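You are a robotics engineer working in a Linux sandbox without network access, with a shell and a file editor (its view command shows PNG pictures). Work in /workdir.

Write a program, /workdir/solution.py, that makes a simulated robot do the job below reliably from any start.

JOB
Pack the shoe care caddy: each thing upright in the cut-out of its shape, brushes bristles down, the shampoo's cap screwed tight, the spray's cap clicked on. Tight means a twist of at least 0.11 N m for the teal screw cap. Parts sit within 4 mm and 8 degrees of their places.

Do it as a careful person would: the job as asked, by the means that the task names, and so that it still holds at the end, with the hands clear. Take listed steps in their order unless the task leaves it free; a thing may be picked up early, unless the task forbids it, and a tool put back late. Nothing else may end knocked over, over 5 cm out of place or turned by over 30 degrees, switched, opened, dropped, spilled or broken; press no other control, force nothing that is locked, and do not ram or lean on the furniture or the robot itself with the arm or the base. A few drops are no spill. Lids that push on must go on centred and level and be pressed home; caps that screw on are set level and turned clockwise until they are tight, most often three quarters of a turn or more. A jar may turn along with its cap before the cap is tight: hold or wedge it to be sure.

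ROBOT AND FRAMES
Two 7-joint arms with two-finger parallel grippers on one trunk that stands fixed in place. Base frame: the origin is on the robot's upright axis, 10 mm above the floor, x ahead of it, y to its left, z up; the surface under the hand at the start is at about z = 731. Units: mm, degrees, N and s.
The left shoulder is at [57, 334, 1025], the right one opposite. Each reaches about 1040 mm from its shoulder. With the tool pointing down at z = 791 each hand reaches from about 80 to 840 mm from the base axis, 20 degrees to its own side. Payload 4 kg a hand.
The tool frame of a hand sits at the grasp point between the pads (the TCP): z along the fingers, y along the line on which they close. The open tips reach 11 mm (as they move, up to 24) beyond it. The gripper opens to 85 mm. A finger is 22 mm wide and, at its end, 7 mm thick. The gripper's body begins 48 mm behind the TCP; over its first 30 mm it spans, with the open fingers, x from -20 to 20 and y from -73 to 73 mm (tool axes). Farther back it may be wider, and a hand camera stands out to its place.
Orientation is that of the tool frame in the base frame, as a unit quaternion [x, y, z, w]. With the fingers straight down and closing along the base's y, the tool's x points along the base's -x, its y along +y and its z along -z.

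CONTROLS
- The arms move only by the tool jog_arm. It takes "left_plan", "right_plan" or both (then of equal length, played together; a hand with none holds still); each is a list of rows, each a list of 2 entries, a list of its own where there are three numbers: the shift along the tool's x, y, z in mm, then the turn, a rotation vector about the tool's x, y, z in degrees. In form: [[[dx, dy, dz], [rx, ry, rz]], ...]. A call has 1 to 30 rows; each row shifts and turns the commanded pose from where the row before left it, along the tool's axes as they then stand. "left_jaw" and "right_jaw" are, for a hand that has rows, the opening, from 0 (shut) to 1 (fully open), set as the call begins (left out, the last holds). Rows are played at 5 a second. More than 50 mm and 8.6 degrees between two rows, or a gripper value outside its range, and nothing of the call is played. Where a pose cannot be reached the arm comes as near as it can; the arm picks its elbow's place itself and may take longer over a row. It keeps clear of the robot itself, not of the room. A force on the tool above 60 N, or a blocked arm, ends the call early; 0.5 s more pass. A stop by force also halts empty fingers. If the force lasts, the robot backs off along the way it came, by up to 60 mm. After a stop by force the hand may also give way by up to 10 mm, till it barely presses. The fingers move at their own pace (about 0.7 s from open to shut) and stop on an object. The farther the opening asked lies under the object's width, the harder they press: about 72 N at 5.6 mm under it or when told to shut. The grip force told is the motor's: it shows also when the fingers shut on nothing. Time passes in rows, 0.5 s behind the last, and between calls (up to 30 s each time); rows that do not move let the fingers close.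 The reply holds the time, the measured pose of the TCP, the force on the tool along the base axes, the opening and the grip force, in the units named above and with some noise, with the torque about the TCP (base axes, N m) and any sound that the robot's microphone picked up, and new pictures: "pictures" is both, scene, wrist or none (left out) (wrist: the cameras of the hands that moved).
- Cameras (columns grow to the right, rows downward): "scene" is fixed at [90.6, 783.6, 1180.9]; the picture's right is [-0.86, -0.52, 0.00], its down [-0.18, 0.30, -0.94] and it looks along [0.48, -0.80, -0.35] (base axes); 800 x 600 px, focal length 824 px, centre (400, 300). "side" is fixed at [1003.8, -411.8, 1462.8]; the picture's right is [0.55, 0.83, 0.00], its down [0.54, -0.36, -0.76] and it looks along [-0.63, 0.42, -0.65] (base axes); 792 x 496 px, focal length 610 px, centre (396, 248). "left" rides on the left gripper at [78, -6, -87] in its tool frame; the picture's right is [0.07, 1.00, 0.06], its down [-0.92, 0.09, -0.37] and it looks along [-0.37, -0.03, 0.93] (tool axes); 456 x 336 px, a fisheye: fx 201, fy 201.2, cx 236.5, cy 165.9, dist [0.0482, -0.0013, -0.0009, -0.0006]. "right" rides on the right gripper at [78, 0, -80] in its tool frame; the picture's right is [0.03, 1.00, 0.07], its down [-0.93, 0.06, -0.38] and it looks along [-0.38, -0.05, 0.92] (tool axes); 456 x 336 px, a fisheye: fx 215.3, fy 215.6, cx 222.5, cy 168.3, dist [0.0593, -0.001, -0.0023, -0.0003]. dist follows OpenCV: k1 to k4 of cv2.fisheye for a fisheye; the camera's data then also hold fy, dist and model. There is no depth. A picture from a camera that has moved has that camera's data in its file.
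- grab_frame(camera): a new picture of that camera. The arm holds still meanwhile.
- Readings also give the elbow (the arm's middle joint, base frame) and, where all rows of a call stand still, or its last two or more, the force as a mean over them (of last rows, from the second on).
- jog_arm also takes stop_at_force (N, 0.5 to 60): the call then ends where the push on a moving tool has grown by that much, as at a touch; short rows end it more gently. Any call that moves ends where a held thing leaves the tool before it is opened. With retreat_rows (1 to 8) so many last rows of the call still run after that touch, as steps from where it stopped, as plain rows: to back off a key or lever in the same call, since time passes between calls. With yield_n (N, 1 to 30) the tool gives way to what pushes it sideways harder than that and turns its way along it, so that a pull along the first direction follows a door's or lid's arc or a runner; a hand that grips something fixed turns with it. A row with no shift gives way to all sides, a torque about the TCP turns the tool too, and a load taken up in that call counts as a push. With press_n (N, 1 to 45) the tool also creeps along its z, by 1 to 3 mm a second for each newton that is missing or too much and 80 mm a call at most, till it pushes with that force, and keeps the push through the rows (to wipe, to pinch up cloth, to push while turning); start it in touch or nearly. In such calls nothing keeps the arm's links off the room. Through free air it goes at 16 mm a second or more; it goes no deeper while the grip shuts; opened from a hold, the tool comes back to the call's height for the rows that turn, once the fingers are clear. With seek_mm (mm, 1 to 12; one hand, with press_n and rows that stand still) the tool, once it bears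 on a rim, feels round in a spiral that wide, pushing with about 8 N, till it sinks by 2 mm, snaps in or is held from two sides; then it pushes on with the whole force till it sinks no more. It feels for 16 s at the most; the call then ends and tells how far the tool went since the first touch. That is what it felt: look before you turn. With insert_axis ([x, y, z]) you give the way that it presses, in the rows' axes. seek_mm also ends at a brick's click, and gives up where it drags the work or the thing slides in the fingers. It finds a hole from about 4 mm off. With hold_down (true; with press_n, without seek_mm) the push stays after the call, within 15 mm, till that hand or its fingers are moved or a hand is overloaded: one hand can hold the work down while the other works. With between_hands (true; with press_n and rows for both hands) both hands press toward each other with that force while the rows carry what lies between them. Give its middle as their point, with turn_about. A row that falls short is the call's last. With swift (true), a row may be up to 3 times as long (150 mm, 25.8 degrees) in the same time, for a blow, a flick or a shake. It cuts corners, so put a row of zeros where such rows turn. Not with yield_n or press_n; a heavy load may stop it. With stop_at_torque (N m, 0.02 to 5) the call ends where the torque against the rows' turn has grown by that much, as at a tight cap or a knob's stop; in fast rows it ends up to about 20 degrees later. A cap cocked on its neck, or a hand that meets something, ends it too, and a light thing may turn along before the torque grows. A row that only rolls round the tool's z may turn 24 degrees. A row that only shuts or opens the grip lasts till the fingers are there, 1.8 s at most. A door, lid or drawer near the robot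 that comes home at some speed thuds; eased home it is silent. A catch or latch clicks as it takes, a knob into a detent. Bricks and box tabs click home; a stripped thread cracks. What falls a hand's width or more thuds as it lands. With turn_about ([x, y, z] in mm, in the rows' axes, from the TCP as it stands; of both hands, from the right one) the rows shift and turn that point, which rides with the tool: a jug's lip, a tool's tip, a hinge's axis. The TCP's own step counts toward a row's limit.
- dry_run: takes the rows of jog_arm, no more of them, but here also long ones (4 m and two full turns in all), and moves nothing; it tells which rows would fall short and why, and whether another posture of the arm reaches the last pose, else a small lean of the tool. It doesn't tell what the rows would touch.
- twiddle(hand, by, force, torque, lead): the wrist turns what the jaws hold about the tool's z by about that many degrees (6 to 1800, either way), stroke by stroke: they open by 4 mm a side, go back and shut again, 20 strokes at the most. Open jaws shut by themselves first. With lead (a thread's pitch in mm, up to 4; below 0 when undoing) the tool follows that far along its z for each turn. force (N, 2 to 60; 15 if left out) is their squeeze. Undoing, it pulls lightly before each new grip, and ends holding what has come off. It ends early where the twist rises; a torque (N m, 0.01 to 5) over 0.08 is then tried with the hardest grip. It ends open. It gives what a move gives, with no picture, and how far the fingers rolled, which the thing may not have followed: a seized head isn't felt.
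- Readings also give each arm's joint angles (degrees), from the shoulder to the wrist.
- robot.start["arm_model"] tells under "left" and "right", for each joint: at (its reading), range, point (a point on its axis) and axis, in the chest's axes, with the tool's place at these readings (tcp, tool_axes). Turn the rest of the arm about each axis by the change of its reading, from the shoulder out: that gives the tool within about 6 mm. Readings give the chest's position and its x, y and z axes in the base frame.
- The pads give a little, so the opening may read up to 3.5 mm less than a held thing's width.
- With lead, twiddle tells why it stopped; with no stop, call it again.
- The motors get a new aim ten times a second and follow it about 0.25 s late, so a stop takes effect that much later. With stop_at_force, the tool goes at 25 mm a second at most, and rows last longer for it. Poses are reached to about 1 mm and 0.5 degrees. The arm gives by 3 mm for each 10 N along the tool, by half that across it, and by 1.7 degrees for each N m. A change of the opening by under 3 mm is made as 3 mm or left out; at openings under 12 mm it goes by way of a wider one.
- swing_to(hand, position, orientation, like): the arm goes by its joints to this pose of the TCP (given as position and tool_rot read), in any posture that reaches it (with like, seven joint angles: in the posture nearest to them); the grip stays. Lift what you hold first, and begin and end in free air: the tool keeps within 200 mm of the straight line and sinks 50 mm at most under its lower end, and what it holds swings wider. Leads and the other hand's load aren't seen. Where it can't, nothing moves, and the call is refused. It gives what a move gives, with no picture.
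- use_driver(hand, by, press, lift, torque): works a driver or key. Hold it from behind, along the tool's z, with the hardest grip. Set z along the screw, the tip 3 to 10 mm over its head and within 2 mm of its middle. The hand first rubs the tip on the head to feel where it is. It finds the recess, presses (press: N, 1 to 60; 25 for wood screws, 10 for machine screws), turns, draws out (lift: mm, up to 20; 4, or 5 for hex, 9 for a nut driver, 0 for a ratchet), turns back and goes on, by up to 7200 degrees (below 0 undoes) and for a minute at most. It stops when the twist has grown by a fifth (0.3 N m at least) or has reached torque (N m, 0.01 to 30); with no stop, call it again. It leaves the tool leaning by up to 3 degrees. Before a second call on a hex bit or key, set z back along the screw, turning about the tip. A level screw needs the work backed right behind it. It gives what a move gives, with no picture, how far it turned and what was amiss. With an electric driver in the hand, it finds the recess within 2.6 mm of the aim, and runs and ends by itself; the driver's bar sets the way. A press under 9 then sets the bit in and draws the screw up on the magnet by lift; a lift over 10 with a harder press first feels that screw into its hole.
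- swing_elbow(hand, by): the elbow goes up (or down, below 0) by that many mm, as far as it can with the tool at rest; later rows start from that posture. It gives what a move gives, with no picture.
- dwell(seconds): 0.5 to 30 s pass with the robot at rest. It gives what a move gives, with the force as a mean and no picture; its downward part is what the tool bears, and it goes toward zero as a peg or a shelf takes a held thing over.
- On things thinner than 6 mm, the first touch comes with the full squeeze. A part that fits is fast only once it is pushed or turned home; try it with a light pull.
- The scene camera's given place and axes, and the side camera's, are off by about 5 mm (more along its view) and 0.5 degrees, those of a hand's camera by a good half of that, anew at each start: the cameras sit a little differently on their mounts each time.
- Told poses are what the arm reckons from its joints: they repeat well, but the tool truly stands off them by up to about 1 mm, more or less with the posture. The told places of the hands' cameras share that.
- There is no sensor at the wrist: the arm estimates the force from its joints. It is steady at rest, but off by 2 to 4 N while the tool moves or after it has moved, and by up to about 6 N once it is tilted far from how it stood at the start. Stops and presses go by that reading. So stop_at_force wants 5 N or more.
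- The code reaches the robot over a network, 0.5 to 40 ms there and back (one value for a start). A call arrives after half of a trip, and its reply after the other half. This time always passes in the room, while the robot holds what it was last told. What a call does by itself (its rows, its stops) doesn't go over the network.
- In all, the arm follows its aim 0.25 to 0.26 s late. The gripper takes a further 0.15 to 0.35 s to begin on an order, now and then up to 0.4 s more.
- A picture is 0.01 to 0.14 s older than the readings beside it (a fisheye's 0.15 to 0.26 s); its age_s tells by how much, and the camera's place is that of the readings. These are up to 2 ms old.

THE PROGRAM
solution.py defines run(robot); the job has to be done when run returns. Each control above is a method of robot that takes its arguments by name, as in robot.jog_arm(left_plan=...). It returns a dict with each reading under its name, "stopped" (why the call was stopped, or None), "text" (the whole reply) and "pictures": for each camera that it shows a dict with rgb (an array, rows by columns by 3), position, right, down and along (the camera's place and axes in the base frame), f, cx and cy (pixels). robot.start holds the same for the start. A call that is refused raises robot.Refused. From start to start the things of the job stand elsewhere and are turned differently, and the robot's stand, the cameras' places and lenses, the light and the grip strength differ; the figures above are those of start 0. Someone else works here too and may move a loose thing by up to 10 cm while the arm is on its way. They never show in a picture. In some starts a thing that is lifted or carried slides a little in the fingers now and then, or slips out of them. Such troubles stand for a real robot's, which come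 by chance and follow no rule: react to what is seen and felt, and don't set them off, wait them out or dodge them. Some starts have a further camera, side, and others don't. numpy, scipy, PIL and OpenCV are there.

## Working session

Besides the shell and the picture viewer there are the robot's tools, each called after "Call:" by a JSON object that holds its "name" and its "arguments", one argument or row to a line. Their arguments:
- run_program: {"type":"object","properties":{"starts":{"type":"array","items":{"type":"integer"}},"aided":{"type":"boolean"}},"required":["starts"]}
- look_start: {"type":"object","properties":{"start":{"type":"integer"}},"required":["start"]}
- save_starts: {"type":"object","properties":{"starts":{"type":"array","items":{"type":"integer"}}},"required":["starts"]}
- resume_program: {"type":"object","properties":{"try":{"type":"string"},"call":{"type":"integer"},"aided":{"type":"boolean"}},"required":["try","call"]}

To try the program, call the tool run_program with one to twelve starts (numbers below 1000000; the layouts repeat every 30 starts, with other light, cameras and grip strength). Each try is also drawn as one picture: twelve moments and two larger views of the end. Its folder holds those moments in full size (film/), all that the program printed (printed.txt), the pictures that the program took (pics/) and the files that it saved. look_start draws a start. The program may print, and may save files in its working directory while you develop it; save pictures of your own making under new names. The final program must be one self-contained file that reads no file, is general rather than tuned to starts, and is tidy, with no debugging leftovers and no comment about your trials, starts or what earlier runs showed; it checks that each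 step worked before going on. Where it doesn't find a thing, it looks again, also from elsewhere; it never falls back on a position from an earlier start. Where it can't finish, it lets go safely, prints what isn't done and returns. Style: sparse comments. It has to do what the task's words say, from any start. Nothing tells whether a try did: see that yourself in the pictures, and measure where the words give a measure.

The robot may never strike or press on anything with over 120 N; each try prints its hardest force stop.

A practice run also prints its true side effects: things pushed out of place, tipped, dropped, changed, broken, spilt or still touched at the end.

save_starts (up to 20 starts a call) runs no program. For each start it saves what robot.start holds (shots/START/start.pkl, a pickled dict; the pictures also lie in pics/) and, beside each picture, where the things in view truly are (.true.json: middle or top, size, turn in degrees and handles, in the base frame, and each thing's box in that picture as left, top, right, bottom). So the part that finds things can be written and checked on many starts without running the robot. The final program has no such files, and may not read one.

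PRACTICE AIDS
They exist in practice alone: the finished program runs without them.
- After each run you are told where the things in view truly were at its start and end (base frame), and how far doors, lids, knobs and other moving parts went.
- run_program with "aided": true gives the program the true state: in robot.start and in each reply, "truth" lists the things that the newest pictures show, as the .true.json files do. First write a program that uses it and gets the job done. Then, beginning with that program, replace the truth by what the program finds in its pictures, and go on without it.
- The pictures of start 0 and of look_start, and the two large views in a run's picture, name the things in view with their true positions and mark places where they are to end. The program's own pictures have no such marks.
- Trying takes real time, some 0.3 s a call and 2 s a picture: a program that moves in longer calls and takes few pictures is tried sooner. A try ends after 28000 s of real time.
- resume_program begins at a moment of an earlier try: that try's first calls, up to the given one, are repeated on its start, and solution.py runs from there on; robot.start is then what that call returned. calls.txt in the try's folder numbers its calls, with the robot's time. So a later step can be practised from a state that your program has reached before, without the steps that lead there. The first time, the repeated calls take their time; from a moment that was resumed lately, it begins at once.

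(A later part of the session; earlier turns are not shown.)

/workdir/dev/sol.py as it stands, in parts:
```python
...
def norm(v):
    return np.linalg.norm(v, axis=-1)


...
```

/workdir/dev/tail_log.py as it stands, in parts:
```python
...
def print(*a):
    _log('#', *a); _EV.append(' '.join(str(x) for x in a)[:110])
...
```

Call:
{"name": "run_program", "arguments": {
  "starts": [2010,2011,2012,2013,2014,2015,2016,2017,2018,2019]
}}

```text
start 2010: the program ran to its end; ended at 896 s after 451 calls; force stops 0; side effects: none; picture: runs/026_start2010/film.png
truly, at the start (base frame, mm): shoe care caddy middle [548.0, 15.0, 758.0], turned -77.0 degrees; shoe shampoo bottle middle [605.0, 334.0, 795.0], turned 164.0 degrees; rain guard spray can middle [606.0, -195.0, 802.0], turned -10.0 degrees; whitener stick middle [449.0, 346.0, 783.0], turned -28.0 degrees; red lace packet middle [356.0, -144.0, 772.0], turned -170.0 degrees; long sole brush middle [389.0, -318.0, 762.0], turned -51.0 degrees; oval soft brush middle [656.0, 186.0, 762.0], turned 126.0 degrees; yellow suede eraser middle [501.0, 212.0, 761.0], turned -91.0 degrees; leather wax tin middle [393.0, 176.0, 759.0], turned -158.0 degrees; teal screw cap middle [416.0, -35.0, 752.0], turned -124.0 degrees; white spray cap middle [523.0, -178.0, 759.0], turned 163.0 degrees; care kit work board middle [507.0, -4.0, 737.0], turned -91.0 degrees; dish soap flip lid middle [790.0, 464.0, 1021.0], turned to 88.0 degrees (shut 0.0, open 150.0); green brush pot middle [699.0, 492.0, 774.0], turned 96.0 degrees; red brush pot middle [612.0, 577.0, 774.0], turned 119.0 degrees; dish soap bottle middle [805.0, 483.0, 865.0], turned -129.0 degrees
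truly, at the end (base frame, mm): shoe care caddy middle [548.0, 14.0, 758.0], turned -77.0 degrees; shoe shampoo bottle middle [578.0, 119.0, 807.0], turned 101.0 degrees; rain guard spray can middle [596.0, 44.0, 815.0], turned -11.0 degrees; whitener stick middle [610.0, -16.0, 796.0], turned -17.0 degrees; red lace packet middle [623.0, -74.0, 784.0], turned -167.0 degrees; long sole brush middle [480.0, 61.0, 774.0], turned -77.0 degrees; oval soft brush middle [529.0, 93.0, 774.0], turned 103.0 degrees; yellow suede eraser middle [548.0, -1.0, 773.0], turned -77.0 degrees; leather wax tin middle [532.0, -88.0, 771.0], turned -159.0 degrees; teal screw cap middle [578.0, 119.0, 856.0], turned -128.0 degrees; white spray cap middle [596.0, 44.0, 865.0], turned 161.0 degrees; red brush pot middle [612.0, 577.0, 774.0], turned 119.0 degrees; dish soap flip lid middle [790.0, 464.0, 1021.0], turned to 88.0 degrees (shut 0.0, open 150.0); green brush pot middle [699.0, 492.0, 774.0], turned 96.0 degrees; dish soap bottle middle [805.0, 483.0, 865.0], turned -129.0 degrees
truly, parts that move: dish soap flip lid turns from 0 (shut) to 150 (open) degrees: 88 at the start, 88 to 88 on the way, 88 at the end; white left trainer tongue turns from 0 (shut) to 150 (open) degrees: 45.9 at the start, 45.9 to 45.9 on the way, 45.9 at the end
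The caddy is packed and both caps are on.

start 2011: the program ran to its end; ended at 1225 s after 592 calls; force stops 0; side effects: none; picture: runs/026_start2011/film.png
truly, at the start (base frame, mm): shoe care caddy middle [592.0, -13.0, 680.0], turned 31.0 degrees; shoe shampoo bottle middle [745.0, 190.0, 669.0], turned -129.0 degrees; rain guard spray can middle [367.0, -381.0, 720.0], turned -105.0 degrees; whitener stick middle [485.0, 287.0, 703.0], turned 158.0 degrees; red lace packet middle [558.0, -239.0, 693.0], turned -10.0 degrees; long sole brush middle [403.0, -229.0, 684.0], turned 52.0 degrees; oval soft brush middle [621.0, 272.0, 684.0], turned 128.0 degrees; yellow suede eraser middle [536.0, -298.0, 683.0], turned -150.0 degrees; leather wax tin middle [396.0, 70.0, 681.0], turned -1.0 degrees; teal screw cap middle [446.0, 184.0, 675.0], turned -113.0 degrees; white spray cap middle [553.0, -398.0, 681.0], turned -11.0 degrees; care kit work board middle [516.0, -60.0, 661.0], turned -93.0 degrees; white left trainer tongue middle [837.0, -131.0, 791.0], turned to 45.9 degrees (shut 0.0, open 150.0); dish soap flip lid middle [787.0, 404.0, 900.0], turned to 88.0 degrees (shut 0.0, open 150.0); green brush pot middle [687.0, 362.0, 697.0], turned 116.0 degrees; red brush pot middle [641.0, 464.0, 697.0], turned 72.0 degrees
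truly, at the end (base frame, mm): shoe care caddy middle [592.0, -12.0, 680.0], turned 30.0 degrees; shoe shampoo bottle middle [494.0, -14.0, 724.0], turned 28.0 degrees; rain guard spray can middle [553.0, 21.0, 731.0], turned -91.0 degrees; whitener stick middle [601.0, 49.0, 714.0], turned 150.0 degrees; red lace packet middle [647.0, 76.0, 704.0], turned 121.0 degrees; long sole brush middle [569.0, -83.0, 695.0], turned 31.0 degrees; oval soft brush middle [530.0, -49.0, 695.0], turned -149.0 degrees; yellow suede eraser middle [605.0, -9.0, 694.0], turned 30.0 degrees; leather wax tin middle [682.0, 1.0, 692.0], turned -1.0 degrees; teal screw cap middle [494.0, -14.0, 768.0], turned -116.0 degrees; white spray cap middle [553.0, 21.0, 776.0], turned -10.0 degrees; red brush pot middle [641.0, 464.0, 697.0], turned 72.0 degrees; dish soap flip lid middle [787.0, 404.0, 900.0], turned to 88.0 degrees (shut 0.0, open 150.0); green brush pot middle [687.0, 362.0, 697.0], turned 116.0 degrees; dish soap bottle middle [806.0, 397.0, 769.0], turned 162.0 degrees
truly, parts that move: white left trainer tongue turns from 0 (shut) to 150 (open) degrees: 45.9 at the start, 45.9 to 45.9 on the way, 45.9 at the end; dish soap flip lid turns from 0 (shut) to 150 (open) degrees: 88 at the start, 88 to 88 on the way, 88 at the end
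The caddy is packed and both caps are on.

start 2012: the program ran to its end; ended at 854 s after 440 calls; force stops 0; side effects: none; picture: runs/026_start2012/film.png
truly, at the start (base frame, mm): shoe care caddy middle [578.0, -120.0, 709.0], turned -96.0 degrees; shoe shampoo bottle middle [614.0, 111.0, 743.0], turned 52.0 degrees; rain guard spray can middle [611.0, -360.0, 751.0], turned 63.0 degrees; whitener stick middle [547.0, 96.0, 733.0], turned 15.0 degrees; red lace packet middle [351.0, -280.0, 722.0], turned 42.0 degrees; long sole brush middle [399.0, -349.0, 713.0], turned 108.0 degrees; oval soft brush middle [422.0, 35.0, 713.0], turned 168.0 degrees; yellow suede eraser middle [429.0, -453.0, 712.0], turned 141.0 degrees; leather wax tin middle [354.0, -96.0, 710.0], turned 162.0 degrees; teal screw cap middle [464.0, 186.0, 704.0], turned 70.0 degrees; white spray cap middle [410.0, -152.0, 710.0], turned -160.0 degrees; green brush pot middle [639.0, 304.0, 722.0], turned 105.0 degrees; dish soap flip lid middle [800.0, 339.0, 937.0], turned to 88.0 degrees (shut 0.0, open 150.0); care kit work board middle [506.0, -126.0, 690.0], turned -96.0 degrees; white left trainer tongue middle [837.0, -213.0, 823.0], turned to 45.9 degrees (shut 0.0, open 150.0); dish soap bottle middle [821.0, 334.0, 801.0], turned 165.0 degrees
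truly, at the end (base frame, mm): shoe care caddy middle [577.0, -121.0, 709.0], turned -96.0 degrees; shoe shampoo bottle middle [635.0, -38.0, 755.0], turned 82.0 degrees; rain guard spray can middle [628.0, -109.0, 762.0], turned 56.0 degrees; whitener stick middle [622.0, -166.0, 744.0], turned -35.0 degrees; red lace packet middle [618.0, -220.0, 734.0], turned 175.0 degrees; long sole brush middle [531.0, -59.0, 724.0], turned 84.0 degrees; oval soft brush middle [584.0, -46.0, 724.0], turned 84.0 degrees; yellow suede eraser middle [572.0, -133.0, 723.0], turned -95.0 degrees; leather wax tin middle [533.0, -205.0, 722.0], turned -129.0 degrees; teal screw cap middle [635.0, -38.0, 800.0], turned 62.0 degrees; white spray cap middle [628.0, -109.0, 809.0], turned 179.0 degrees; red brush pot middle [696.0, 407.0, 722.0], turned 69.0 degrees; green brush pot middle [639.0, 304.0, 722.0], turned 105.0 degrees; dish soap flip lid middle [800.0, 339.0, 937.0], turned to 88.0 degrees (shut 0.0, open 150.0)
truly, parts that move: dish soap flip lid turns from 0 (shut) to 150 (open) degrees: 88 at the start, 88 to 88 on the way, 88 at the end; white left trainer tongue turns from 0 (shut) to 150 (open) degrees: 45.9 at the start, 45.9 to 45.9 on the way, 45.9 at the end
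The caddy is packed and both caps are on.

start 2013: the program ran to its end; ended at 945 s after 464 calls; force stops 0; side effects: none; picture: runs/026_start2013/film.png
truly, at the start (base frame, mm): shoe care caddy middle [669.0, -21.0, 775.0], turned -87.0 degrees; shoe shampoo bottle middle [426.0, 217.0, 812.0], turned -104.0 degrees; rain guard spray can middle [704.0, -257.0, 820.0], turned -15.0 degrees; whitener stick middle [686.0, 177.0, 801.0], turned 101.0 degrees; red lace packet middle [495.0, -327.0, 789.0], turned -159.0 degrees; long sole brush middle [662.0, -400.0, 779.0], turned 156.0 degrees; oval soft brush middle [558.0, 339.0, 779.0], turned -87.0 degrees; yellow suede eraser middle [481.0, -169.0, 778.0], turned -147.0 degrees; leather wax tin middle [633.0, 163.0, 776.0], turned 155.0 degrees; teal screw cap middle [491.0, 126.0, 770.0], turned -167.0 degrees; white spray cap middle [541.0, -404.0, 776.0], turned -74.0 degrees; care kit work board middle [608.0, -23.0, 754.0], turned -87.0 degrees
truly, at the end (base frame, mm): shoe care caddy middle [668.0, -22.0, 775.0], turned -89.0 degrees; shoe shampoo bottle middle [719.0, 74.0, 824.0], turned -92.0 degrees; rain guard spray can middle [721.0, -3.0, 832.0], turned 46.0 degrees; whitener stick middle [722.0, -64.0, 813.0], turned 151.0 degrees; red lace packet middle [724.0, -125.0, 802.0], turned -179.0 degrees; long sole brush middle [611.0, 38.0, 791.0], turned -88.0 degrees; oval soft brush middle [666.0, 58.0, 791.0], turned -88.0 degrees; yellow suede eraser middle [664.0, -37.0, 790.0], turned -89.0 degrees; leather wax tin middle [631.0, -118.0, 788.0], turned 142.0 degrees; teal screw cap middle [719.0, 74.0, 873.0], turned 132.0 degrees; white spray cap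 middle [721.0, -3.0, 882.0], turned -43.0 degrees; red brush pot middle [682.0, 556.0, 790.0], turned 95.0 degrees; green brush pot middle [767.0, 485.0, 790.0], turned 42.0 degrees; dish soap flip lid middle [873.0, 478.0, 1007.0], turned to 88.0 degrees (shut 0.0, open 150.0)
truly, parts that move: white left trainer tongue turns from 0 (shut) to 150 (open) degrees: 45.8 at the start, 45.8 to 45.8 on the way, 45.8 at the end; dish soap flip lid turns from 0 (shut) to 150 (open) degrees: 88 at the start, 88 to 88 on the way, 88 at the end
The caddy is packed and both caps are on.

start 2014: the program ran to its end; ended at 893 s after 472 calls; force stops 0; side effects: none; picture: runs/026_start2014/film.png
truly, at the start (base frame, mm): shoe care caddy middle [693.0, 20.0, 713.0], turned 101.0 degrees; shoe shampoo bottle middle [701.0, 378.0, 747.0], turned -32.0 degrees; rain guard spray can middle [514.0, -320.0, 754.0], turned -84.0 degrees; whitener stick middle [669.0, 264.0, 737.0], turned 22.0 degrees; red lace packet middle [574.0, -313.0, 726.0], turned -12.0 degrees; long sole brush middle [493.0, 124.0, 717.0], turned -17.0 degrees; oval soft brush middle [599.0, 377.0, 717.0], turned 152.0 degrees; yellow suede eraser middle [453.0, -25.0, 716.0], turned 45.0 degrees; leather wax tin middle [718.0, 279.0, 714.0], turned 44.0 degrees; teal screw cap middle [545.0, 330.0, 708.0], turned 93.0 degrees; white spray cap middle [646.0, -278.0, 714.0], turned 140.0 degrees; dish soap flip lid middle [842.0, 472.0, 927.0], turned to 88.0 degrees (shut 0.0, open 150.0); red brush pot middle [720.0, 579.0, 729.0], turned 90.0 degrees; green brush pot middle [756.0, 477.0, 729.0], turned 63.0 degrees; care kit work board middle [597.0, 33.0, 694.0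], turned -90.0 degrees; dish soap bottle middle [857.0, 485.0, 798.0], turned -138.0 degrees
truly, at the end (base frame, mm): shoe care caddy middle [693.0, 19.0, 713.0], turned 101.0 degrees; shoe shampoo bottle middle [662.0, -76.0, 758.0], turned -82.0 degrees; rain guard spray can middle [649.0, -7.0, 765.0], turned -118.0 degrees; whitener stick middle [638.0, 49.0, 748.0], turned 42.0 degrees; red lace packet middle [627.0, 103.0, 738.0], turned -79.0 degrees; long sole brush middle [755.0, -27.0, 728.0], turned 101.0 degrees; oval soft brush middle [707.0, -53.0, 728.0], turned -80.0 degrees; yellow suede eraser middle [695.0, 33.0, 727.0], turned 101.0 degrees; leather wax tin middle [712.0, 112.0, 726.0], turned 70.0 degrees; teal screw cap middle [662.0, -76.0, 803.0], turned 94.0 degrees; white spray cap middle [649.0, -7.0, 811.0], turned 137.0 degrees; red brush pot middle [720.0, 579.0, 729.0], turned 90.0 degrees; green brush pot middle [756.0, 477.0, 729.0], turned 63.0 degrees; dish soap flip lid middle [842.0, 472.0, 927.0], turned to 88.0 degrees (shut 0.0, open 150.0)
truly, parts that move: dish soap flip lid turns from 0 (shut) to 150 (open) degrees: 88 at the start, 88 to 88 on the way, 88 at the end; white left trainer tongue turns from 0 (shut) to 150 (open) degrees: 45.9 at the start, 45.9 to 45.9 on the way, 45.9 at the end
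The caddy is packed and both caps are on.

start 2015: the program ran to its end; ended at 977 s after 492 calls; force stops 0; side effects: none; picture: runs/026_start2015/film.png
truly, at the start (base frame, mm): shoe care caddy middle [639.0, -22.0, 791.0], turned -85.0 degrees; shoe shampoo bottle middle [727.0, 335.0, 829.0], turned 48.0 degrees; rain guard spray can middle [751.0, -314.0, 837.0], turned -25.0 degrees; whitener stick middle [744.0, 289.0, 817.0], turned -98.0 degrees; red lace packet middle [459.0, -269.0, 806.0], turned -87.0 degrees; long sole brush middle [539.0, -245.0, 795.0], turned 125.0 degrees; oval soft brush middle [412.0, -28.0, 795.0], turned -90.0 degrees; yellow suede eraser middle [435.0, 130.0, 794.0], turned -25.0 degrees; leather wax tin middle [562.0, 236.0, 792.0], turned -115.0 degrees; teal screw cap middle [605.0, 336.0, 785.0], turned -146.0 degrees; white spray cap middle [419.0, -156.0, 792.0], turned 93.0 degrees; care kit work board middle [587.0, -17.0, 769.0], turned -88.0 degrees
truly, at the end (base frame, mm): shoe care caddy middle [638.0, -22.0, 791.0], turned -85.0 degrees; shoe shampoo bottle middle [685.0, 81.0, 842.0], turned 92.0 degrees; rain guard spray can middle [692.0, 2.0, 850.0], turned 96.0 degrees; whitener stick middle [696.0, -62.0, 830.0], turned -85.0 degrees; red lace packet middle [702.0, -124.0, 818.0], turned -85.0 degrees; long sole brush middle [575.0, 37.0, 808.0], turned 95.0 degrees; oval soft brush middle [630.0, 61.0, 808.0], turned -85.0 degrees; yellow suede eraser middle [635.0, -36.0, 807.0], turned -85.0 degrees; leather wax tin middle [605.0, -123.0, 805.0], turned -109.0 degrees; teal screw cap middle [685.0, 81.0, 892.0], turned -141.0 degrees; white spray cap middle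 [692.0, 2.0, 902.0], turned 37.0 degrees; red brush pot middle [648.0, 585.0, 811.0], turned 74.0 degrees; green brush pot middle [745.0, 516.0, 811.0], turned 85.0 degrees; dish soap flip lid middle [846.0, 546.0, 1042.0], turned to 88.0 degrees (shut 0.0, open 150.0)
truly, parts that move: dish soap flip lid turns from 0 (shut) to 150 (open) degrees: 88 at the start, 88 to 88 on the way, 88 at the end; white left trainer tongue turns from 0 (shut) to 150 (open) degrees: 45.9 at the start, 45.9 to 45.9 on the way, 45.9 at the end
The caddy is packed and both caps are on.

start 2016: the program ran to its end; ended at 945 s after 460 calls; force stops 0; side effects: none; picture: runs/026_start2016/film.png
truly, at the start (base frame, mm): shoe care caddy middle [562.0, 41.0, 768.0], turned 11.0 degrees; shoe shampoo bottle middle [640.0, 408.0, 805.0], turned -74.0 degrees; rain guard spray can middle [706.0, -190.0, 813.0], turned -38.0 degrees; whitener stick middle [677.0, 244.0, 794.0], turned 52.0 degrees; red lace packet middle [586.0, -386.0, 759.0], turned 82.0 degrees; long sole brush middle [679.0, -267.0, 772.0], turned -30.0 degrees; oval soft brush middle [347.0, 309.0, 772.0], turned 14.0 degrees; yellow suede eraser middle [404.0, -255.0, 771.0], turned -160.0 degrees; leather wax tin middle [412.0, -184.0, 770.0], turned -96.0 degrees; teal screw cap middle [497.0, 406.0, 763.0], turned 108.0 degrees; white spray cap middle [369.0, -56.0, 769.0], turned 34.0 degrees; care kit work board middle [530.0, 56.0, 748.0], turned -84.0 degrees; dish soap flip lid middle [753.0, 598.0, 1034.0], turned to 88.0 degrees (shut 0.0, open 150.0); green brush pot middle [657.0, 556.0, 788.0], turned 86.0 degrees
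truly, at the end (base frame, mm): shoe care caddy middle [561.0, 42.0, 768.0], turned 11.0 degrees; shoe shampoo bottle middle [458.0, 76.0, 818.0], turned 8.0 degrees; rain guard spray can middle [534.0, 90.0, 825.0], turned -10.0 degrees; whitener stick middle [594.0, 102.0, 806.0], turned 72.0 degrees; red lace packet middle [653.0, 114.0, 795.0], turned -169.0 degrees; long sole brush middle [512.0, -24.0, 785.0], turned 11.0 degrees; oval soft brush middle [483.0, 27.0, 785.0], turned 11.0 degrees; yellow suede eraser middle [577.0, 40.0, 784.0], turned 11.0 degrees; leather wax tin middle [662.0, 21.0, 782.0], turned -101.0 degrees; teal screw cap middle [458.0, 76.0, 866.0], turned 101.0 degrees; white spray cap middle [534.0, 90.0, 876.0], turned 29.0 degrees; dish soap flip lid middle [753.0, 598.0, 1034.0], turned to 88.0 degrees (shut 0.0, open 150.0); red brush pot middle [595.0, 662.0, 788.0], turned 96.0 degrees; green brush pot middle [657.0, 556.0, 788.0], turned 86.0 degrees; dish soap bottle middle [776.0, 599.0, 877.0], turned -176.0 degrees
truly, parts that move: dish soap flip lid turns from 0 (shut) to 150 (open) degrees: 88 at the start, 88 to 88 on the way, 88 at the end; white left trainer tongue turns from 0 (shut) to 150 (open) degrees: 45.8 at the start, 45.8 to 45.8 on the way, 45.8 at the end
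The caddy is packed and both caps are on.

start 2017: the program ran to its end; ended at 901 s after 457 calls; force stops 0; side effects: none; picture: runs/026_start2017/film.png
truly, at the start (base frame, mm): shoe care caddy middle [648.0, 25.0, 703.0], turned 97.0 degrees; shoe shampoo bottle middle [452.0, 212.0, 736.0], turned -138.0 degrees; rain guard spray can middle [509.0, -290.0, 743.0], turned -76.0 degrees; whitener stick middle [500.0, 158.0, 726.0], turned 173.0 degrees; red lace packet middle [506.0, -111.0, 716.0], turned 161.0 degrees; long sole brush middle [619.0, -286.0, 707.0], turned -7.0 degrees; oval soft brush middle [552.0, 367.0, 707.0], turned 97.0 degrees; yellow suede eraser middle [440.0, 22.0, 706.0], turned -78.0 degrees; leather wax tin middle [484.0, 70.0, 704.0], turned -78.0 degrees; teal screw cap middle [422.0, 276.0, 698.0], turned -151.0 degrees; white spray cap middle [661.0, -223.0, 704.0], turned -22.0 degrees; care kit work board middle [579.0, 69.0, 684.0], turned -86.0 degrees; dish soap flip lid middle [774.0, 536.0, 924.0], turned to 88.0 degrees (shut 0.0, open 150.0); green brush pot middle [652.0, 513.0, 719.0], turned 133.0 degrees
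truly, at the end (base frame, mm): shoe care caddy middle [648.0, 25.0, 703.0], turned 97.0 degrees; shoe shampoo bottle middle [610.0, -66.0, 748.0], turned 94.0 degrees; rain guard spray can middle [602.0, 2.0, 755.0], turned -74.0 degrees; whitener stick middle [595.0, 58.0, 737.0], turned 157.0 degrees; red lace packet middle [588.0, 112.0, 727.0], turned 97.0 degrees; long sole brush middle [705.0, -25.0, 718.0], turned -83.0 degrees; oval soft brush middle [657.0, -47.0, 718.0], turned 96.0 degrees; yellow suede eraser middle [650.0, 38.0, 717.0], turned 97.0 degrees; leather wax tin middle [672.0, 114.0, 715.0], turned -71.0 degrees; teal screw cap middle [610.0, -66.0, 792.0], turned -147.0 degrees; white spray cap middle [602.0, 2.0, 800.0], turned -16.0 degrees; green brush pot middle [652.0, 513.0, 719.0], turned 133.0 degrees; dish soap flip lid middle [774.0, 536.0, 924.0], turned to 88.0 degrees (shut 0.0, open 150.0); red brush pot middle [660.0, 614.0, 719.0], turned 94.0 degrees; dish soap bottle middle [794.0, 543.0, 792.0], turned -162.0 degrees
truly, parts that move: dish soap flip lid turns from 0 (shut) to 150 (open) degrees: 88 at the start, 88 to 88 on the way, 88 at the end; white left trainer tongue turns from 0 (shut) to 150 (open) degrees: 45.9 at the start, 45.9 to 45.9 on the way, 45.9 at the end
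The caddy is packed and both caps are on.

start 2018: the program ran to its end; ended at 911 s after 478 calls; force stops 0; side effects: none; picture: runs/026_start2018/film.png
truly, at the start (base frame, mm): shoe care caddy middle [698.0, -73.0, 696.0], turned -97.0 degrees; shoe shampoo bottle middle [699.0, 192.0, 729.0], turned 106.0 degrees; rain guard spray can middle [549.0, -407.0, 736.0], turned -150.0 degrees; whitener stick middle [788.0, 128.0, 719.0], turned -53.0 degrees; red lace packet middle [761.0, -273.0, 709.0], turned -45.0 degrees; long sole brush middle [541.0, -260.0, 699.0], turned 35.0 degrees; oval soft brush middle [582.0, 139.0, 699.0], turned 139.0 degrees; yellow suede eraser middle [499.0, 110.0, 698.0], turned -152.0 degrees; leather wax tin middle [506.0, 11.0, 697.0], turned 147.0 degrees; teal screw cap middle [589.0, 221.0, 691.0], turned -1.0 degrees; white spray cap middle [654.0, -403.0, 697.0], turned -89.0 degrees; care kit work board middle [645.0, -57.0, 677.0], turned -90.0 degrees; red brush pot middle [758.0, 479.0, 714.0], turned 90.0 degrees; green brush pot middle [801.0, 373.0, 714.0], turned 50.0 degrees; dish soap flip lid middle [888.0, 379.0, 920.0], turned to 88.0 degrees (shut 0.0, open 150.0); dish soap bottle middle [901.0, 394.0, 787.0], turned -129.0 degrees
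truly, at the end (base frame, mm): shoe care caddy middle [695.0, -68.0, 696.0], turned -102.0 degrees; shoe shampoo bottle middle [759.0, 6.0, 740.0], turned 76.0 degrees; rain guard spray can middle [746.0, -61.0, 747.0], turned 63.0 degrees; whitener stick middle [734.0, -116.0, 730.0], turned -103.0 degrees; red lace packet middle [723.0, -168.0, 720.0], turned -102.0 degrees; long sole brush middle [657.0, -4.0, 710.0], turned -102.0 degrees; oval soft brush middle [710.0, 3.0, 710.0], turned -102.0 degrees; yellow suede eraser middle [689.0, -80.0, 710.0], turned -102.0 degrees; leather wax tin middle [643.0, -145.0, 708.0], turned 136.0 degrees; teal screw cap middle [759.0, 6.0, 784.0], turned 0.0 degrees; white spray cap middle [746.0, -61.0, 792.0], turned 34.0 degrees; red brush pot middle [758.0, 479.0, 714.0], turned 90.0 degrees
truly, parts that move: dish soap flip lid turns from 0 (shut) to 150 (open) degrees: 88 at the start, 88 to 88 on the way, 88 at the end; white left trainer tongue turns from 0 (shut) to 150 (open) degrees: 45.9 at the start, 45.9 to 45.9 on the way, 45.9 at the end
The caddy is packed and both caps are on.

start 2019: the program ran to its end; ended at 869 s after 435 calls; force stops 0; side effects: none; picture: runs/026_start2019/film.png
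truly, at the start (base frame, mm): shoe care caddy middle [648.0, -210.0, 794.0], turned 82.0 degrees; shoe shampoo bottle middle [625.0, 47.0, 832.0], turned 165.0 degrees; rain guard spray can middle [534.0, -544.0, 840.0], turned 107.0 degrees; whitener stick middle [542.0, 110.0, 820.0], turned 1.0 degrees; red lace packet middle [492.0, -365.0, 808.0], turned -8.0 degrees; long sole brush middle [421.0, -565.0, 798.0], turned -167.0 degrees; oval soft brush middle [429.0, 28.0, 798.0], turned -133.0 degrees; yellow suede eraser middle [530.0, 36.0, 797.0], turned 65.0 degrees; leather wax tin middle [561.0, 240.0, 795.0], turned -53.0 degrees; teal screw cap middle [456.0, 181.0, 788.0], turned -15.0 degrees; white spray cap middle [724.0, -530.0, 795.0], turned -51.0 degrees; care kit work board middle [573.0, -156.0, 772.0], turned -91.0 degrees; green brush pot middle [709.0, 333.0, 813.0], turned 45.0 degrees
truly, at the end (base frame, mm): shoe care caddy middle [647.0, -210.0, 794.0], turned 82.0 degrees; shoe shampoo bottle middle [579.0, -299.0, 845.0], turned 79.0 degrees; rain guard spray can middle [590.0, -221.0, 853.0], turned 70.0 degrees; whitener stick middle [598.0, -157.0, 833.0], turned 22.0 degrees; red lace packet middle [607.0, -97.0, 821.0], turned -8.0 degrees; long sole brush middle [695.0, -282.0, 811.0], turned -98.0 degrees; oval soft brush middle [636.0, -291.0, 811.0], turned -98.0 degrees; yellow suede eraser middle [654.0, -195.0, 810.0], turned 82.0 degrees; leather wax tin middle [701.0, -118.0, 808.0], turned -46.0 degrees; teal screw cap middle [579.0, -299.0, 895.0], turned -11.0 degrees; white spray cap middle [590.0, -221.0, 905.0], turned -29.0 degrees; red brush pot middle [690.0, 459.0, 813.0], turned 69.0 degrees; green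 brush pot middle [709.0, 333.0, 813.0], turned 45.0 degrees
truly, parts that move: white left trainer tongue turns from 0 (shut) to 150 (open) degrees: 45.9 at the start, 45.9 to 45.9 on the way, 45.9 at the end; dish soap flip lid turns from 0 (shut) to 150 (open) degrees: 88 at the start, 88 to 88 on the way, 88 at the end
The caddy is packed and both caps are on.
```

```bash
cd /workdir && ls runs/026_start2010 runs/026_start2010/film | head -40; cat runs/026_start2010/printed.txt | head; sed -n '/shapes$/,/pictures$/p' solution.py | sed -n 78,175p
```

```text
runs/026_start2010:
calls.txt
film
film.png
pics
printed.txt
solution.py

runs/026_start2010/film:
00_0s.png
01_30s.png
02_75s.png
03_102s.png
04_146s.png
05_219s.png
06_278s.png
07_391s.png
08_491s.png
09_608s.png
10_836s.png
11_896s.png
The caddy is packed and both caps are on.
        return max((ring[1] for part in self.parts for ring in part), key=lambda o: np.ptp(o, axis=0).prod())


# Hue and its tolerance; saturation where the colour begins, is sure and ends; least and most brightness (foam: 1).
COLOURS = {
    'any': (0, 89, -9, -8, 9, -9, 9),
    'tan': (62, 8, 0.04, 0.10, 0.21, 0.3, 2.5),
    'brown': (46, 13, 0.02, 0.07, 0.27, 0.1, 1.1),
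    'yellow': (78, 8, 0.06, 0.14, 0.32, 0.3, 2.5),
    'red': (29, 9, 0.06, 0.20, 1, 0.15, 2),
    'orange': (61, 13, 0.08, 0.19, 1, 0.1, 2.5),
    'label': (65, 25, -0.005, 0.012, 0.07, 0.4, 3),
    'teal': (-158, 10, 0.03, 0.11, 1, 0.1, 2),
    'white': (56, 15, -0.003, 0.012, 0.045, 0.42, 3),
    'steel': (56, 15, -0.035, -0.01, 0.045, 0.3, 3),
    'gold': (80, 16, 0.03, 0.08, 0.3, 0.08, 2),
    'green': (155, 15, 0.02, 0.07, 0.3, 0.3, 1.6),
    'blue': (-117, 9, 0.05, 0.11, 1, 0.1, 1.5),
    'black': (-107, 45, -0.06, -0.03, 0.06, -1, 0.2),
    'bristle': (69, 20, 0, 0.03, 0.1, 0.03, 1.1),
}
COLOUR_TABLE = np.array(list(COLOURS.values()), np.float32)
COLOUR_INDEX = {name: i for i, name in enumerate(COLOURS)}
ANY, GROUND = COLOUR_INDEX['any'], -1

BLOCK, OVAL, BOTTLE = rounded(58.6, 15.5, 7.7), ellipse(40.3, 15.6), ellipse(25.7, 14.8)
WEDGE = np.array([[22.3, -11.6], [13.5, 11.6], [-13.5, 11.6], [-22.3, -11.6]])
KINDS = {
    'eraser': Kind(
        [prism(WEDGE, 0, 33.9, 'yellow')], 360, (['yellow'], 17),
        [(LEFT, 0, 25, 0), (-LEFT, 0, 25, 0), (UP, 0, 17, 2), (-UP, 0, 17, 2)], squeeze=5.0,
        flanks=((1, 0.1, 0), (-1, 0.1, 0), LEFT)),
    'oval brush': Kind(
        [prism(OVAL, 19.6, 33.3, 'brown') + [(36, grown(OVAL, -2.7), 'brown')],
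         prism(grown(OVAL, -3.4), 0, 19.6, 'bristle')], 180, (['brown'], 27),
        [(LEFT, 0, 27, 0), (LEFT, 8, 27, 3), (LEFT, -8, 27, 3), (AHEAD, 0, 26, 5), (UP, 25, 18, 2), (-UP, 25, 18, 2)],
        flanks=(LEFT,)),
    'sole brush': Kind(
        [prism(BLOCK, 19.8, 34, 'tan') + [(36, grown(BLOCK, -2), 'tan')],
         prism(grown(BLOCK, -5), 0, 19.8, 'black')], 180, (['tan'], 27),
        [(LEFT, 0, 28, 0), (LEFT, 22, 28, 2), (LEFT, -22, 28, 2), (UP, 22, 18, 2), (-UP, 22, 18, 2)],
        flanks=(LEFT,)),
    'wax tin': Kind(
        [[(0, circle(25.7), 'gold'), (29.4, circle(26.7), 'gold'), (30.2, circle(25.9), 'gold'),
          (30.3, circle(21.8), 'green')]], 0, (['green', 'gold'], 15),
        [(LEFT, 0, 26, 0), (LEFT, 0, 14, 2)]),
    'whitener stick': Kind(
        [prism(ellipse(13.4, 13.4, 6) @ rz(30)[:2, :2], 0, 48.6, 'white'),
         prism(circle(10.9), 48.6, 78, 'teal')], 60, (['teal'], 64),
        [(AHEAD, 0, 41, 0), (LEFT, 0, 66, 4), (LEFT, 0, 36, 5)]),
    'lace packet': Kind(
        [prism(rectangle(16.6, 16.6), 0, 56.1, 'red')], 90, (['red'], 28),
        [(LEFT, 0, 42, 0), (LEFT, 0, 26, 1.5)], squeeze=2.3, uneven=lettering(16.6, 33, 51)),
    'shampoo': Kind(
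        [[(0, BOTTLE, 'orange'), (21.7, BOTTLE, 'label'), (67.8, BOTTLE, 'orange'), (71.5, BOTTLE, 'orange'),
          (83, BOTTLE * 0.835, 'orange'), (87.1, BOTTLE * 0.62, 'orange')],
         prism(circle(8), 87.1, 100.2, 'orange')], 180, (['orange'], 80),
        [(LEFT, 0, 62, 0), (LEFT, 0, 32, 2), (AHEAD, 0, 62, 4), (AHEAD, 0, 32, 6)], flanks=(AHEAD, LEFT)),
    'screw cap': Kind(
        [prism(circle(12.6), 0, 17, 'teal')], 0, (['teal'], 9),
        [(LEFT, 0, 11.5, 0), (LEFT, 0, 7, 2)], uneven=mouth(10)),
    'spray can': Kind(
        [[(0, circle(17.5), 'steel'), (1.5, circle(19.9), 'blue'), (86.1, circle(19.9), 'steel'),
          (92, circle(17), 'steel')],
         prism(circle(17), 92, 99.6, 'steel') + [(104.6, circle(7), 'steel')],
         prism(circle(5.6), 104.6, 115.3, 'white')], 0, (['blue'], 45),
        [(LEFT, 0, 75, 0), (LEFT, 0, 48, 2), (LEFT, 0, 20, 7)]),
    'spray cap': Kind(
        [prism(circle(19.6), 0, 29, 'white')], 0, (['white'], 15),
        [(LEFT, 0, 18, 0), (LEFT, 0, 12, 2)], squeeze=2.0, uneven=mouth(16.5)),
}
HOSTS = {'screw cap': 'shampoo', 'spray cap': 'spray can'}
CAP_SEATS = {'screw cap': 88.0, 'spray cap': 91.0}
CAP_TRAVEL = {'screw cap': 6.0, 'spray cap': 4.5}
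PITCH = 3.0
BOARD, CADDY_RIM, CADDY_FOAM = rectangle(390, 175), rectangle(140, 95), rectangle(131.8, 86.9)
RIM_TOP, FOAM_TOP, CUT_FLOOR, CUT_PLAY, BOARD_THICKNESS = 28.0, 26.0, 12.2, 1.0, 12.0


class Shape:
    def __init__(self, parts, scale):
        self.faces, self.colours, self.first, self.solids, edges = [], [], [], [], []
        for part in parts:
            rings = [at_height(outline, z) * scale for z, outline, _ in part]
            count, base = len(rings[0]), len(self.faces)
            self.first.append(base)
            self.solids.append(np.concatenate(rings))
            self.faces += [rings[0][::-1], rings[-1]]
            self.colours += [part[0][2], part[-1][2]]
            for level, ring in enumerate(rings):
                band = base + 2 + level * count
                for i in range(count):
                    j, top = (i + 1) % count, level == len(rings) - 1
                    edges.append((ring[i], ring[j], band - count + i if level else base, base + 1 if top else band + i))
                    if not top:
                        self.faces.append(np.array([ring[i], ring[j], rings[level + 1][j], rings[level + 1][i]]))
                        self.colours.append(part[level][2])
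                        edges.append((ring[j], rings[level + 1][j], band + i, band + j))
```

View /workdir/runs/026_start2011/film.png

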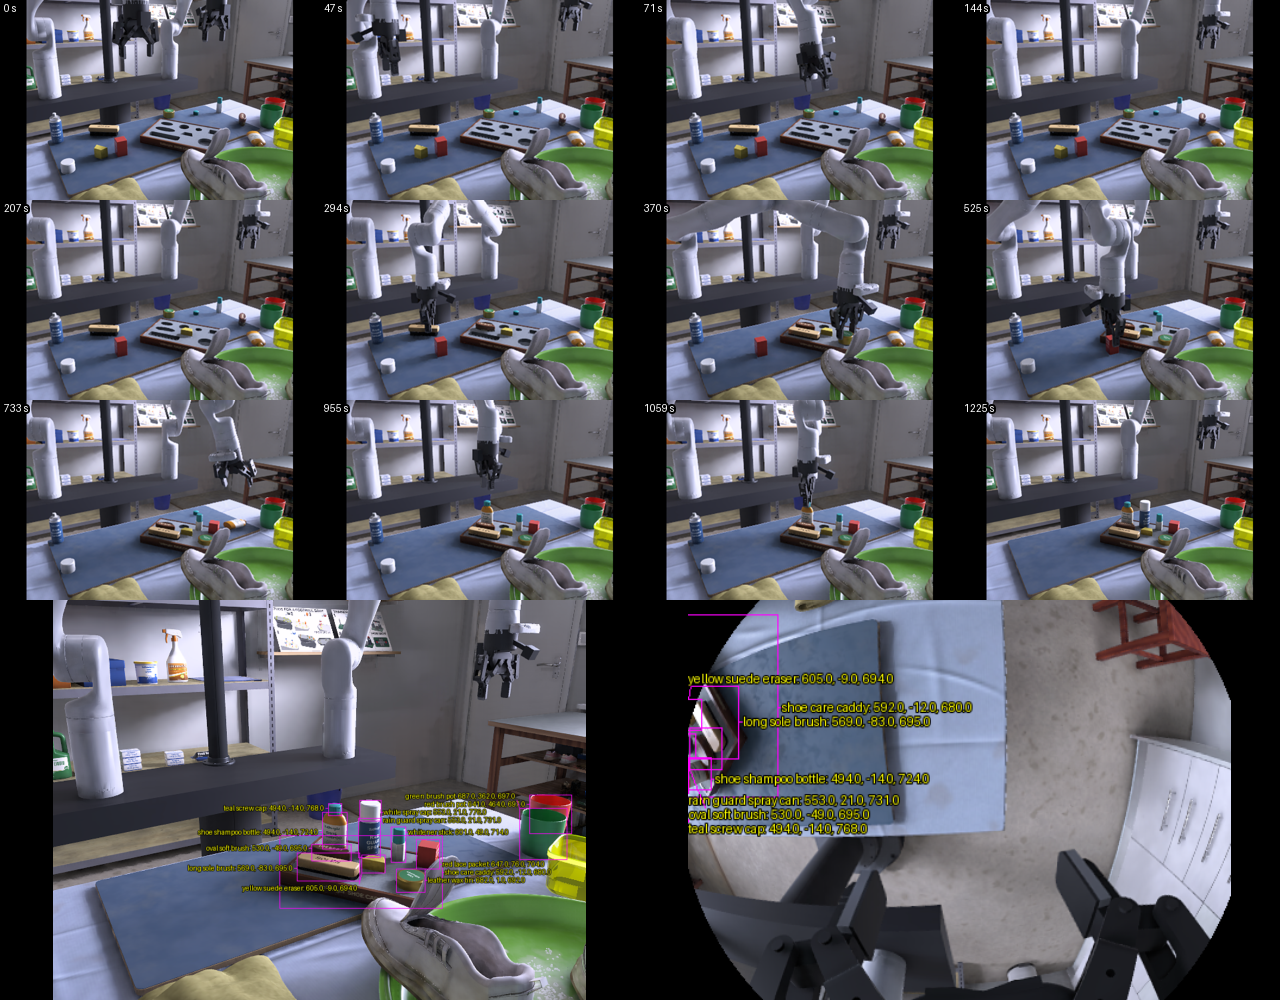

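```bash
mkdir -p /workdir/dev && cd /workdir && cat > dev/check_end.py <<'EOF'
import sys, numpy as np
names=['caddy','bottle','can','stick','packet','sole','oval','eraser','tin','teal','white']
cut=dict(bottle=(-92,52),can=(-18,52),stick=(42,52),packet=(100,52),oval=(-78,0),eraser=(14,-4),sole=(-60,-54),tin=(92,-38),teal=(-92,52),white=(-18,52))
hz=dict(bottle=47.7,can=55.2,stick=36.7,packet=25.6,sole=15.8,oval=15.8,eraser=14.8,tin=13,teal=94.8,white=104)
sym=dict(bottle=180,stick=60,packet=90,sole=180,oval=180,eraser=360)
for line in open(sys.argv[1]):
    if not line.strip(): continue
    s,rest=line.split(':')
    v=np.array(rest.replace(';',' ').split(),float).reshape(11,4)
    d=dict(zip(names,v)); c=d['caddy']; a=np.radians(c[3]); R=np.array([[np.cos(a),np.sin(a)],[-np.sin(a),np.cos(a)]])
    P=np.array([R@(d[n][:2]-c[:2]) for n in cut]); Q=np.array(list(cut.values()),float)
    k=(P*Q).sum()/(Q*Q).sum()
    e=np.linalg.norm(P-k*Q,axis=1); ez=np.array([d[n][2]-c[2]-k*hz[n] for n in cut])
    ea=[abs((d[n][3]-c[3]+m/2)%m-m/2) for n,m in sym.items()]
    print(s,'scale %.3f  worst xy %.1f  worst z %.1f  worst turn %.0f  teal-bottle %.1f  white-can %.1f'%(k,e.max(),abs(ez).max(),max(ea),(d['teal'][2]-d['bottle'][2])/k,(d['white'][2]-d['can'][2])/k))
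EOF
cat > /tmp/b26.txt <<'EOF'
2010: 548 14 758 -77; 578 119 807 101; 596 44 815 -11; 610 -16 796 -17; 623 -74 784 -167; 480 61 774 -77; 529 93 774 103; 548 -1 773 -77; 532 -88 771 -159; 578 119 856 -128; 596 44 865 161
2011: 592 -12 680 30; 494 -14 724 28; 553 21 731 -91; 601 49 714 150; 647 76 704 121; 569 -83 695 31; 530 -49 695 -149; 605 -9 694 30; 682 1 692 -1; 494 -14 768 -116; 553 21 776 -10
2012: 577 -121 709 -96; 635 -38 755 82; 628 -109 762 56; 622 -166 744 -35; 618 -220 734 175; 531 -59 724 84; 584 -46 724 84; 572 -133 723 -95; 533 -205 722 -129; 635 -38 800 62; 628 -109 809 179
2013: 668 -22 775 -89; 719 74 824 -92; 721 -3 832 46; 722 -64 813 151; 724 -125 802 -179; 611 38 791 -88; 666 58 791 -88; 664 -37 790 -89; 631 -118 788 142; 719 74 873 132; 721 -3 882 -43
2014: 693 19 713 101; 662 -76 758 -82; 649 -7 765 -118; 638 49 748 42; 627 103 738 -79; 755 -27 728 101; 707 -53 728 -80; 695 33 727 101; 712 112 726 70; 662 -76 803 94; 649 -7 811 137
2015: 638 -22 791 -85; 685 81 842 92; 692 2 850 96; 696 -62 830 -85; 702 -124 818 -85; 575 37 808 95; 630 61 808 -85; 635 -36 807 -85; 605 -123 805 -109; 685 81 892 -141; 692 2 902 37
2016: 561 42 768 11; 458 76 818 8; 534 90 825 -10; 594 102 806 72; 653 114 795 -169; 512 -24 785 11; 483 27 785 11; 577 40 784 11; 662 21 782 -101; 458 76 866 101; 534 90 876 29
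2017: 648 25 703 97; 610 -66 748 94; 602 2 755 -74; 595 58 737 157; 588 112 727 97; 705 -25 718 -83; 657 -47 718 96; 650 38 717 97; 672 114 715 -71; 610 -66 792 -147; 602 2 800 -16
2018: 695 -68 696 -102; 759 6 740 76; 746 -61 747 63; 734 -116 730 -103; 723 -168 720 -102; 657 -4 710 -102; 710 3 710 -102; 689 -80 710 -102; 643 -145 708 136; 759 6 784 0; 746 -61 792 34
2019: 647 -210 794 82; 579 -299 845 79; 590 -221 853 70; 598 -157 833 22; 607 -97 821 -8; 695 -282 811 -98; 636 -291 811 -98; 654 -195 810 82; 701 -118 808 -46; 579 -299 895 -11; 590 -221 905 -29
EOF
python dev/check_end.py /tmp/b26.txt; for d in runs/026_start*; do echo -n "$d: "; grep -ci thud $d/calls.txt; done; head -5 runs/026_start2018/calls.txt | cut -c1-300; sed -n 455,497p dev/m6_task.py
```

```text
2010 scale 1.032  worst xy 1.1  worst z 0.4  worst turn 2  teal-bottle 47.5  white-can 48.5
2011 scale 0.923  worst xy 1.4  worst z 0.5  worst turn 2  teal-bottle 47.6  white-can 48.7
2012 scale 0.955  worst xy 2.0  worst z 0.7  worst turn 2  teal-bottle 47.1  white-can 49.2
2013 scale 1.030  worst xy 1.1  worst z 0.6  worst turn 3  teal-bottle 47.6  white-can 48.5
2014 scale 0.946  worst xy 1.0  worst z 0.8  worst turn 3  teal-bottle 47.6  white-can 48.6
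2015 scale 1.069  worst xy 1.3  worst z 0.4  worst turn 3  teal-bottle 46.8  white-can 48.7
2016 scale 1.026  worst xy 1.6  worst z 1.3  worst turn 3  teal-bottle 46.8  white-can 49.7
2017 scale 0.933  worst xy 0.9  worst z 0.5  worst turn 3  teal-bottle 47.1  white-can 48.2
2018 scale 0.927  worst xy 1.1  worst z 0.6  worst turn 2  teal-bottle 47.5  white-can 48.5
2019 scale 1.063  worst xy 1.3  worst z 0.4  worst turn 3  teal-bottle 47.0  white-can 48.9
runs/026_start2010: 0
runs/026_start2011: 0
runs/026_start2012: 0
runs/026_start2013: 0
runs/026_start2014: 0
runs/026_start2015: 0
runs/026_start2016: 0
runs/026_start2017: 0
runs/026_start2018: 0
runs/026_start2019: 0
1 1.9 s swing_elbow
2 7.6 s jog_arm
3 9.2 s swing_elbow
4 15.1 s jog_arm
5 15.1 s grab_frame
            arm.set_jaw(opening)
            if arm.read('grasp_force') > 3 * thing.kind.squeeze:
                self.take_hold(arm, thing, Grasp(move.grasp.pose, arm.opening, 0))
                self.set_down(arm, move.end)
                self.release(arm)
                return True
        raise Setback(f'the fingers did not close on the {thing.name}')

    def draw_free(self, thing, views):
        """Draws a low thing out of a corner with the shut finger tips."""
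        if self.scene.off_caddy(thing.centre) < 0 or np.ptp(thing.corners[:, 2]) > 48:
            return False
        if not (move := Planner(self.scene, self.arms, thing.name).drag(thing)):
            return False
        arm, start, way = move.arm, move.start @ move.grasp.pose, move.end.p - move.start.p
        if not thing.kind.symmetry and abs(thing.pose.tilt - 90) < 20:
            # What rolls keeps up with only half of the stroke, which is therefore short and begins behind its top.
            way = unit(way) * 0.75 * np.ptp(thing.corners[:, 2])
            start += -way / 4
        self.lookout.send(arm, start + 20 * UP, 0)
        self.lookout.track(arm, thing, views)
        if not arm.move(start + -11 * UP, step=1.5, stop_at_force=6)['stopped']:
            raise Setback(f'the fingers did not meet the {thing.name}')
        arm.press(7, line(arm.aim, arm.aim + way, step=4), stop_at_force=20)
        self.release(arm)
        return True

    def turn_till_stiff(self, arm, poses, idle):
        """Plays a stroke; true if the torque rose above its idle level, which is before the caddy turns along."""
        for first in range(0, len(poses), 15):
            spare = idle + 0.22 - arm.read('torque')[2]
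            if arm.play(poses[first:first + 15], stop_at_torque=float(max(spare, 0.06)))['stopped']:
                return True
        return False

    def measure_twist(self, arm, axis, width, angle):
        """Winds the wrist up a little more, and reads how much torque goes away as the fingers open."""
        arm.move(arm.aim.turned(-angle * UP, axis), rest=2)
        loaded = arm.read('torque')[2]
        arm.set_jaw(width + JAW_ROOM)
        return loaded - arm.read('torque')[2]

    def screw_tight(self, cap, views):
```

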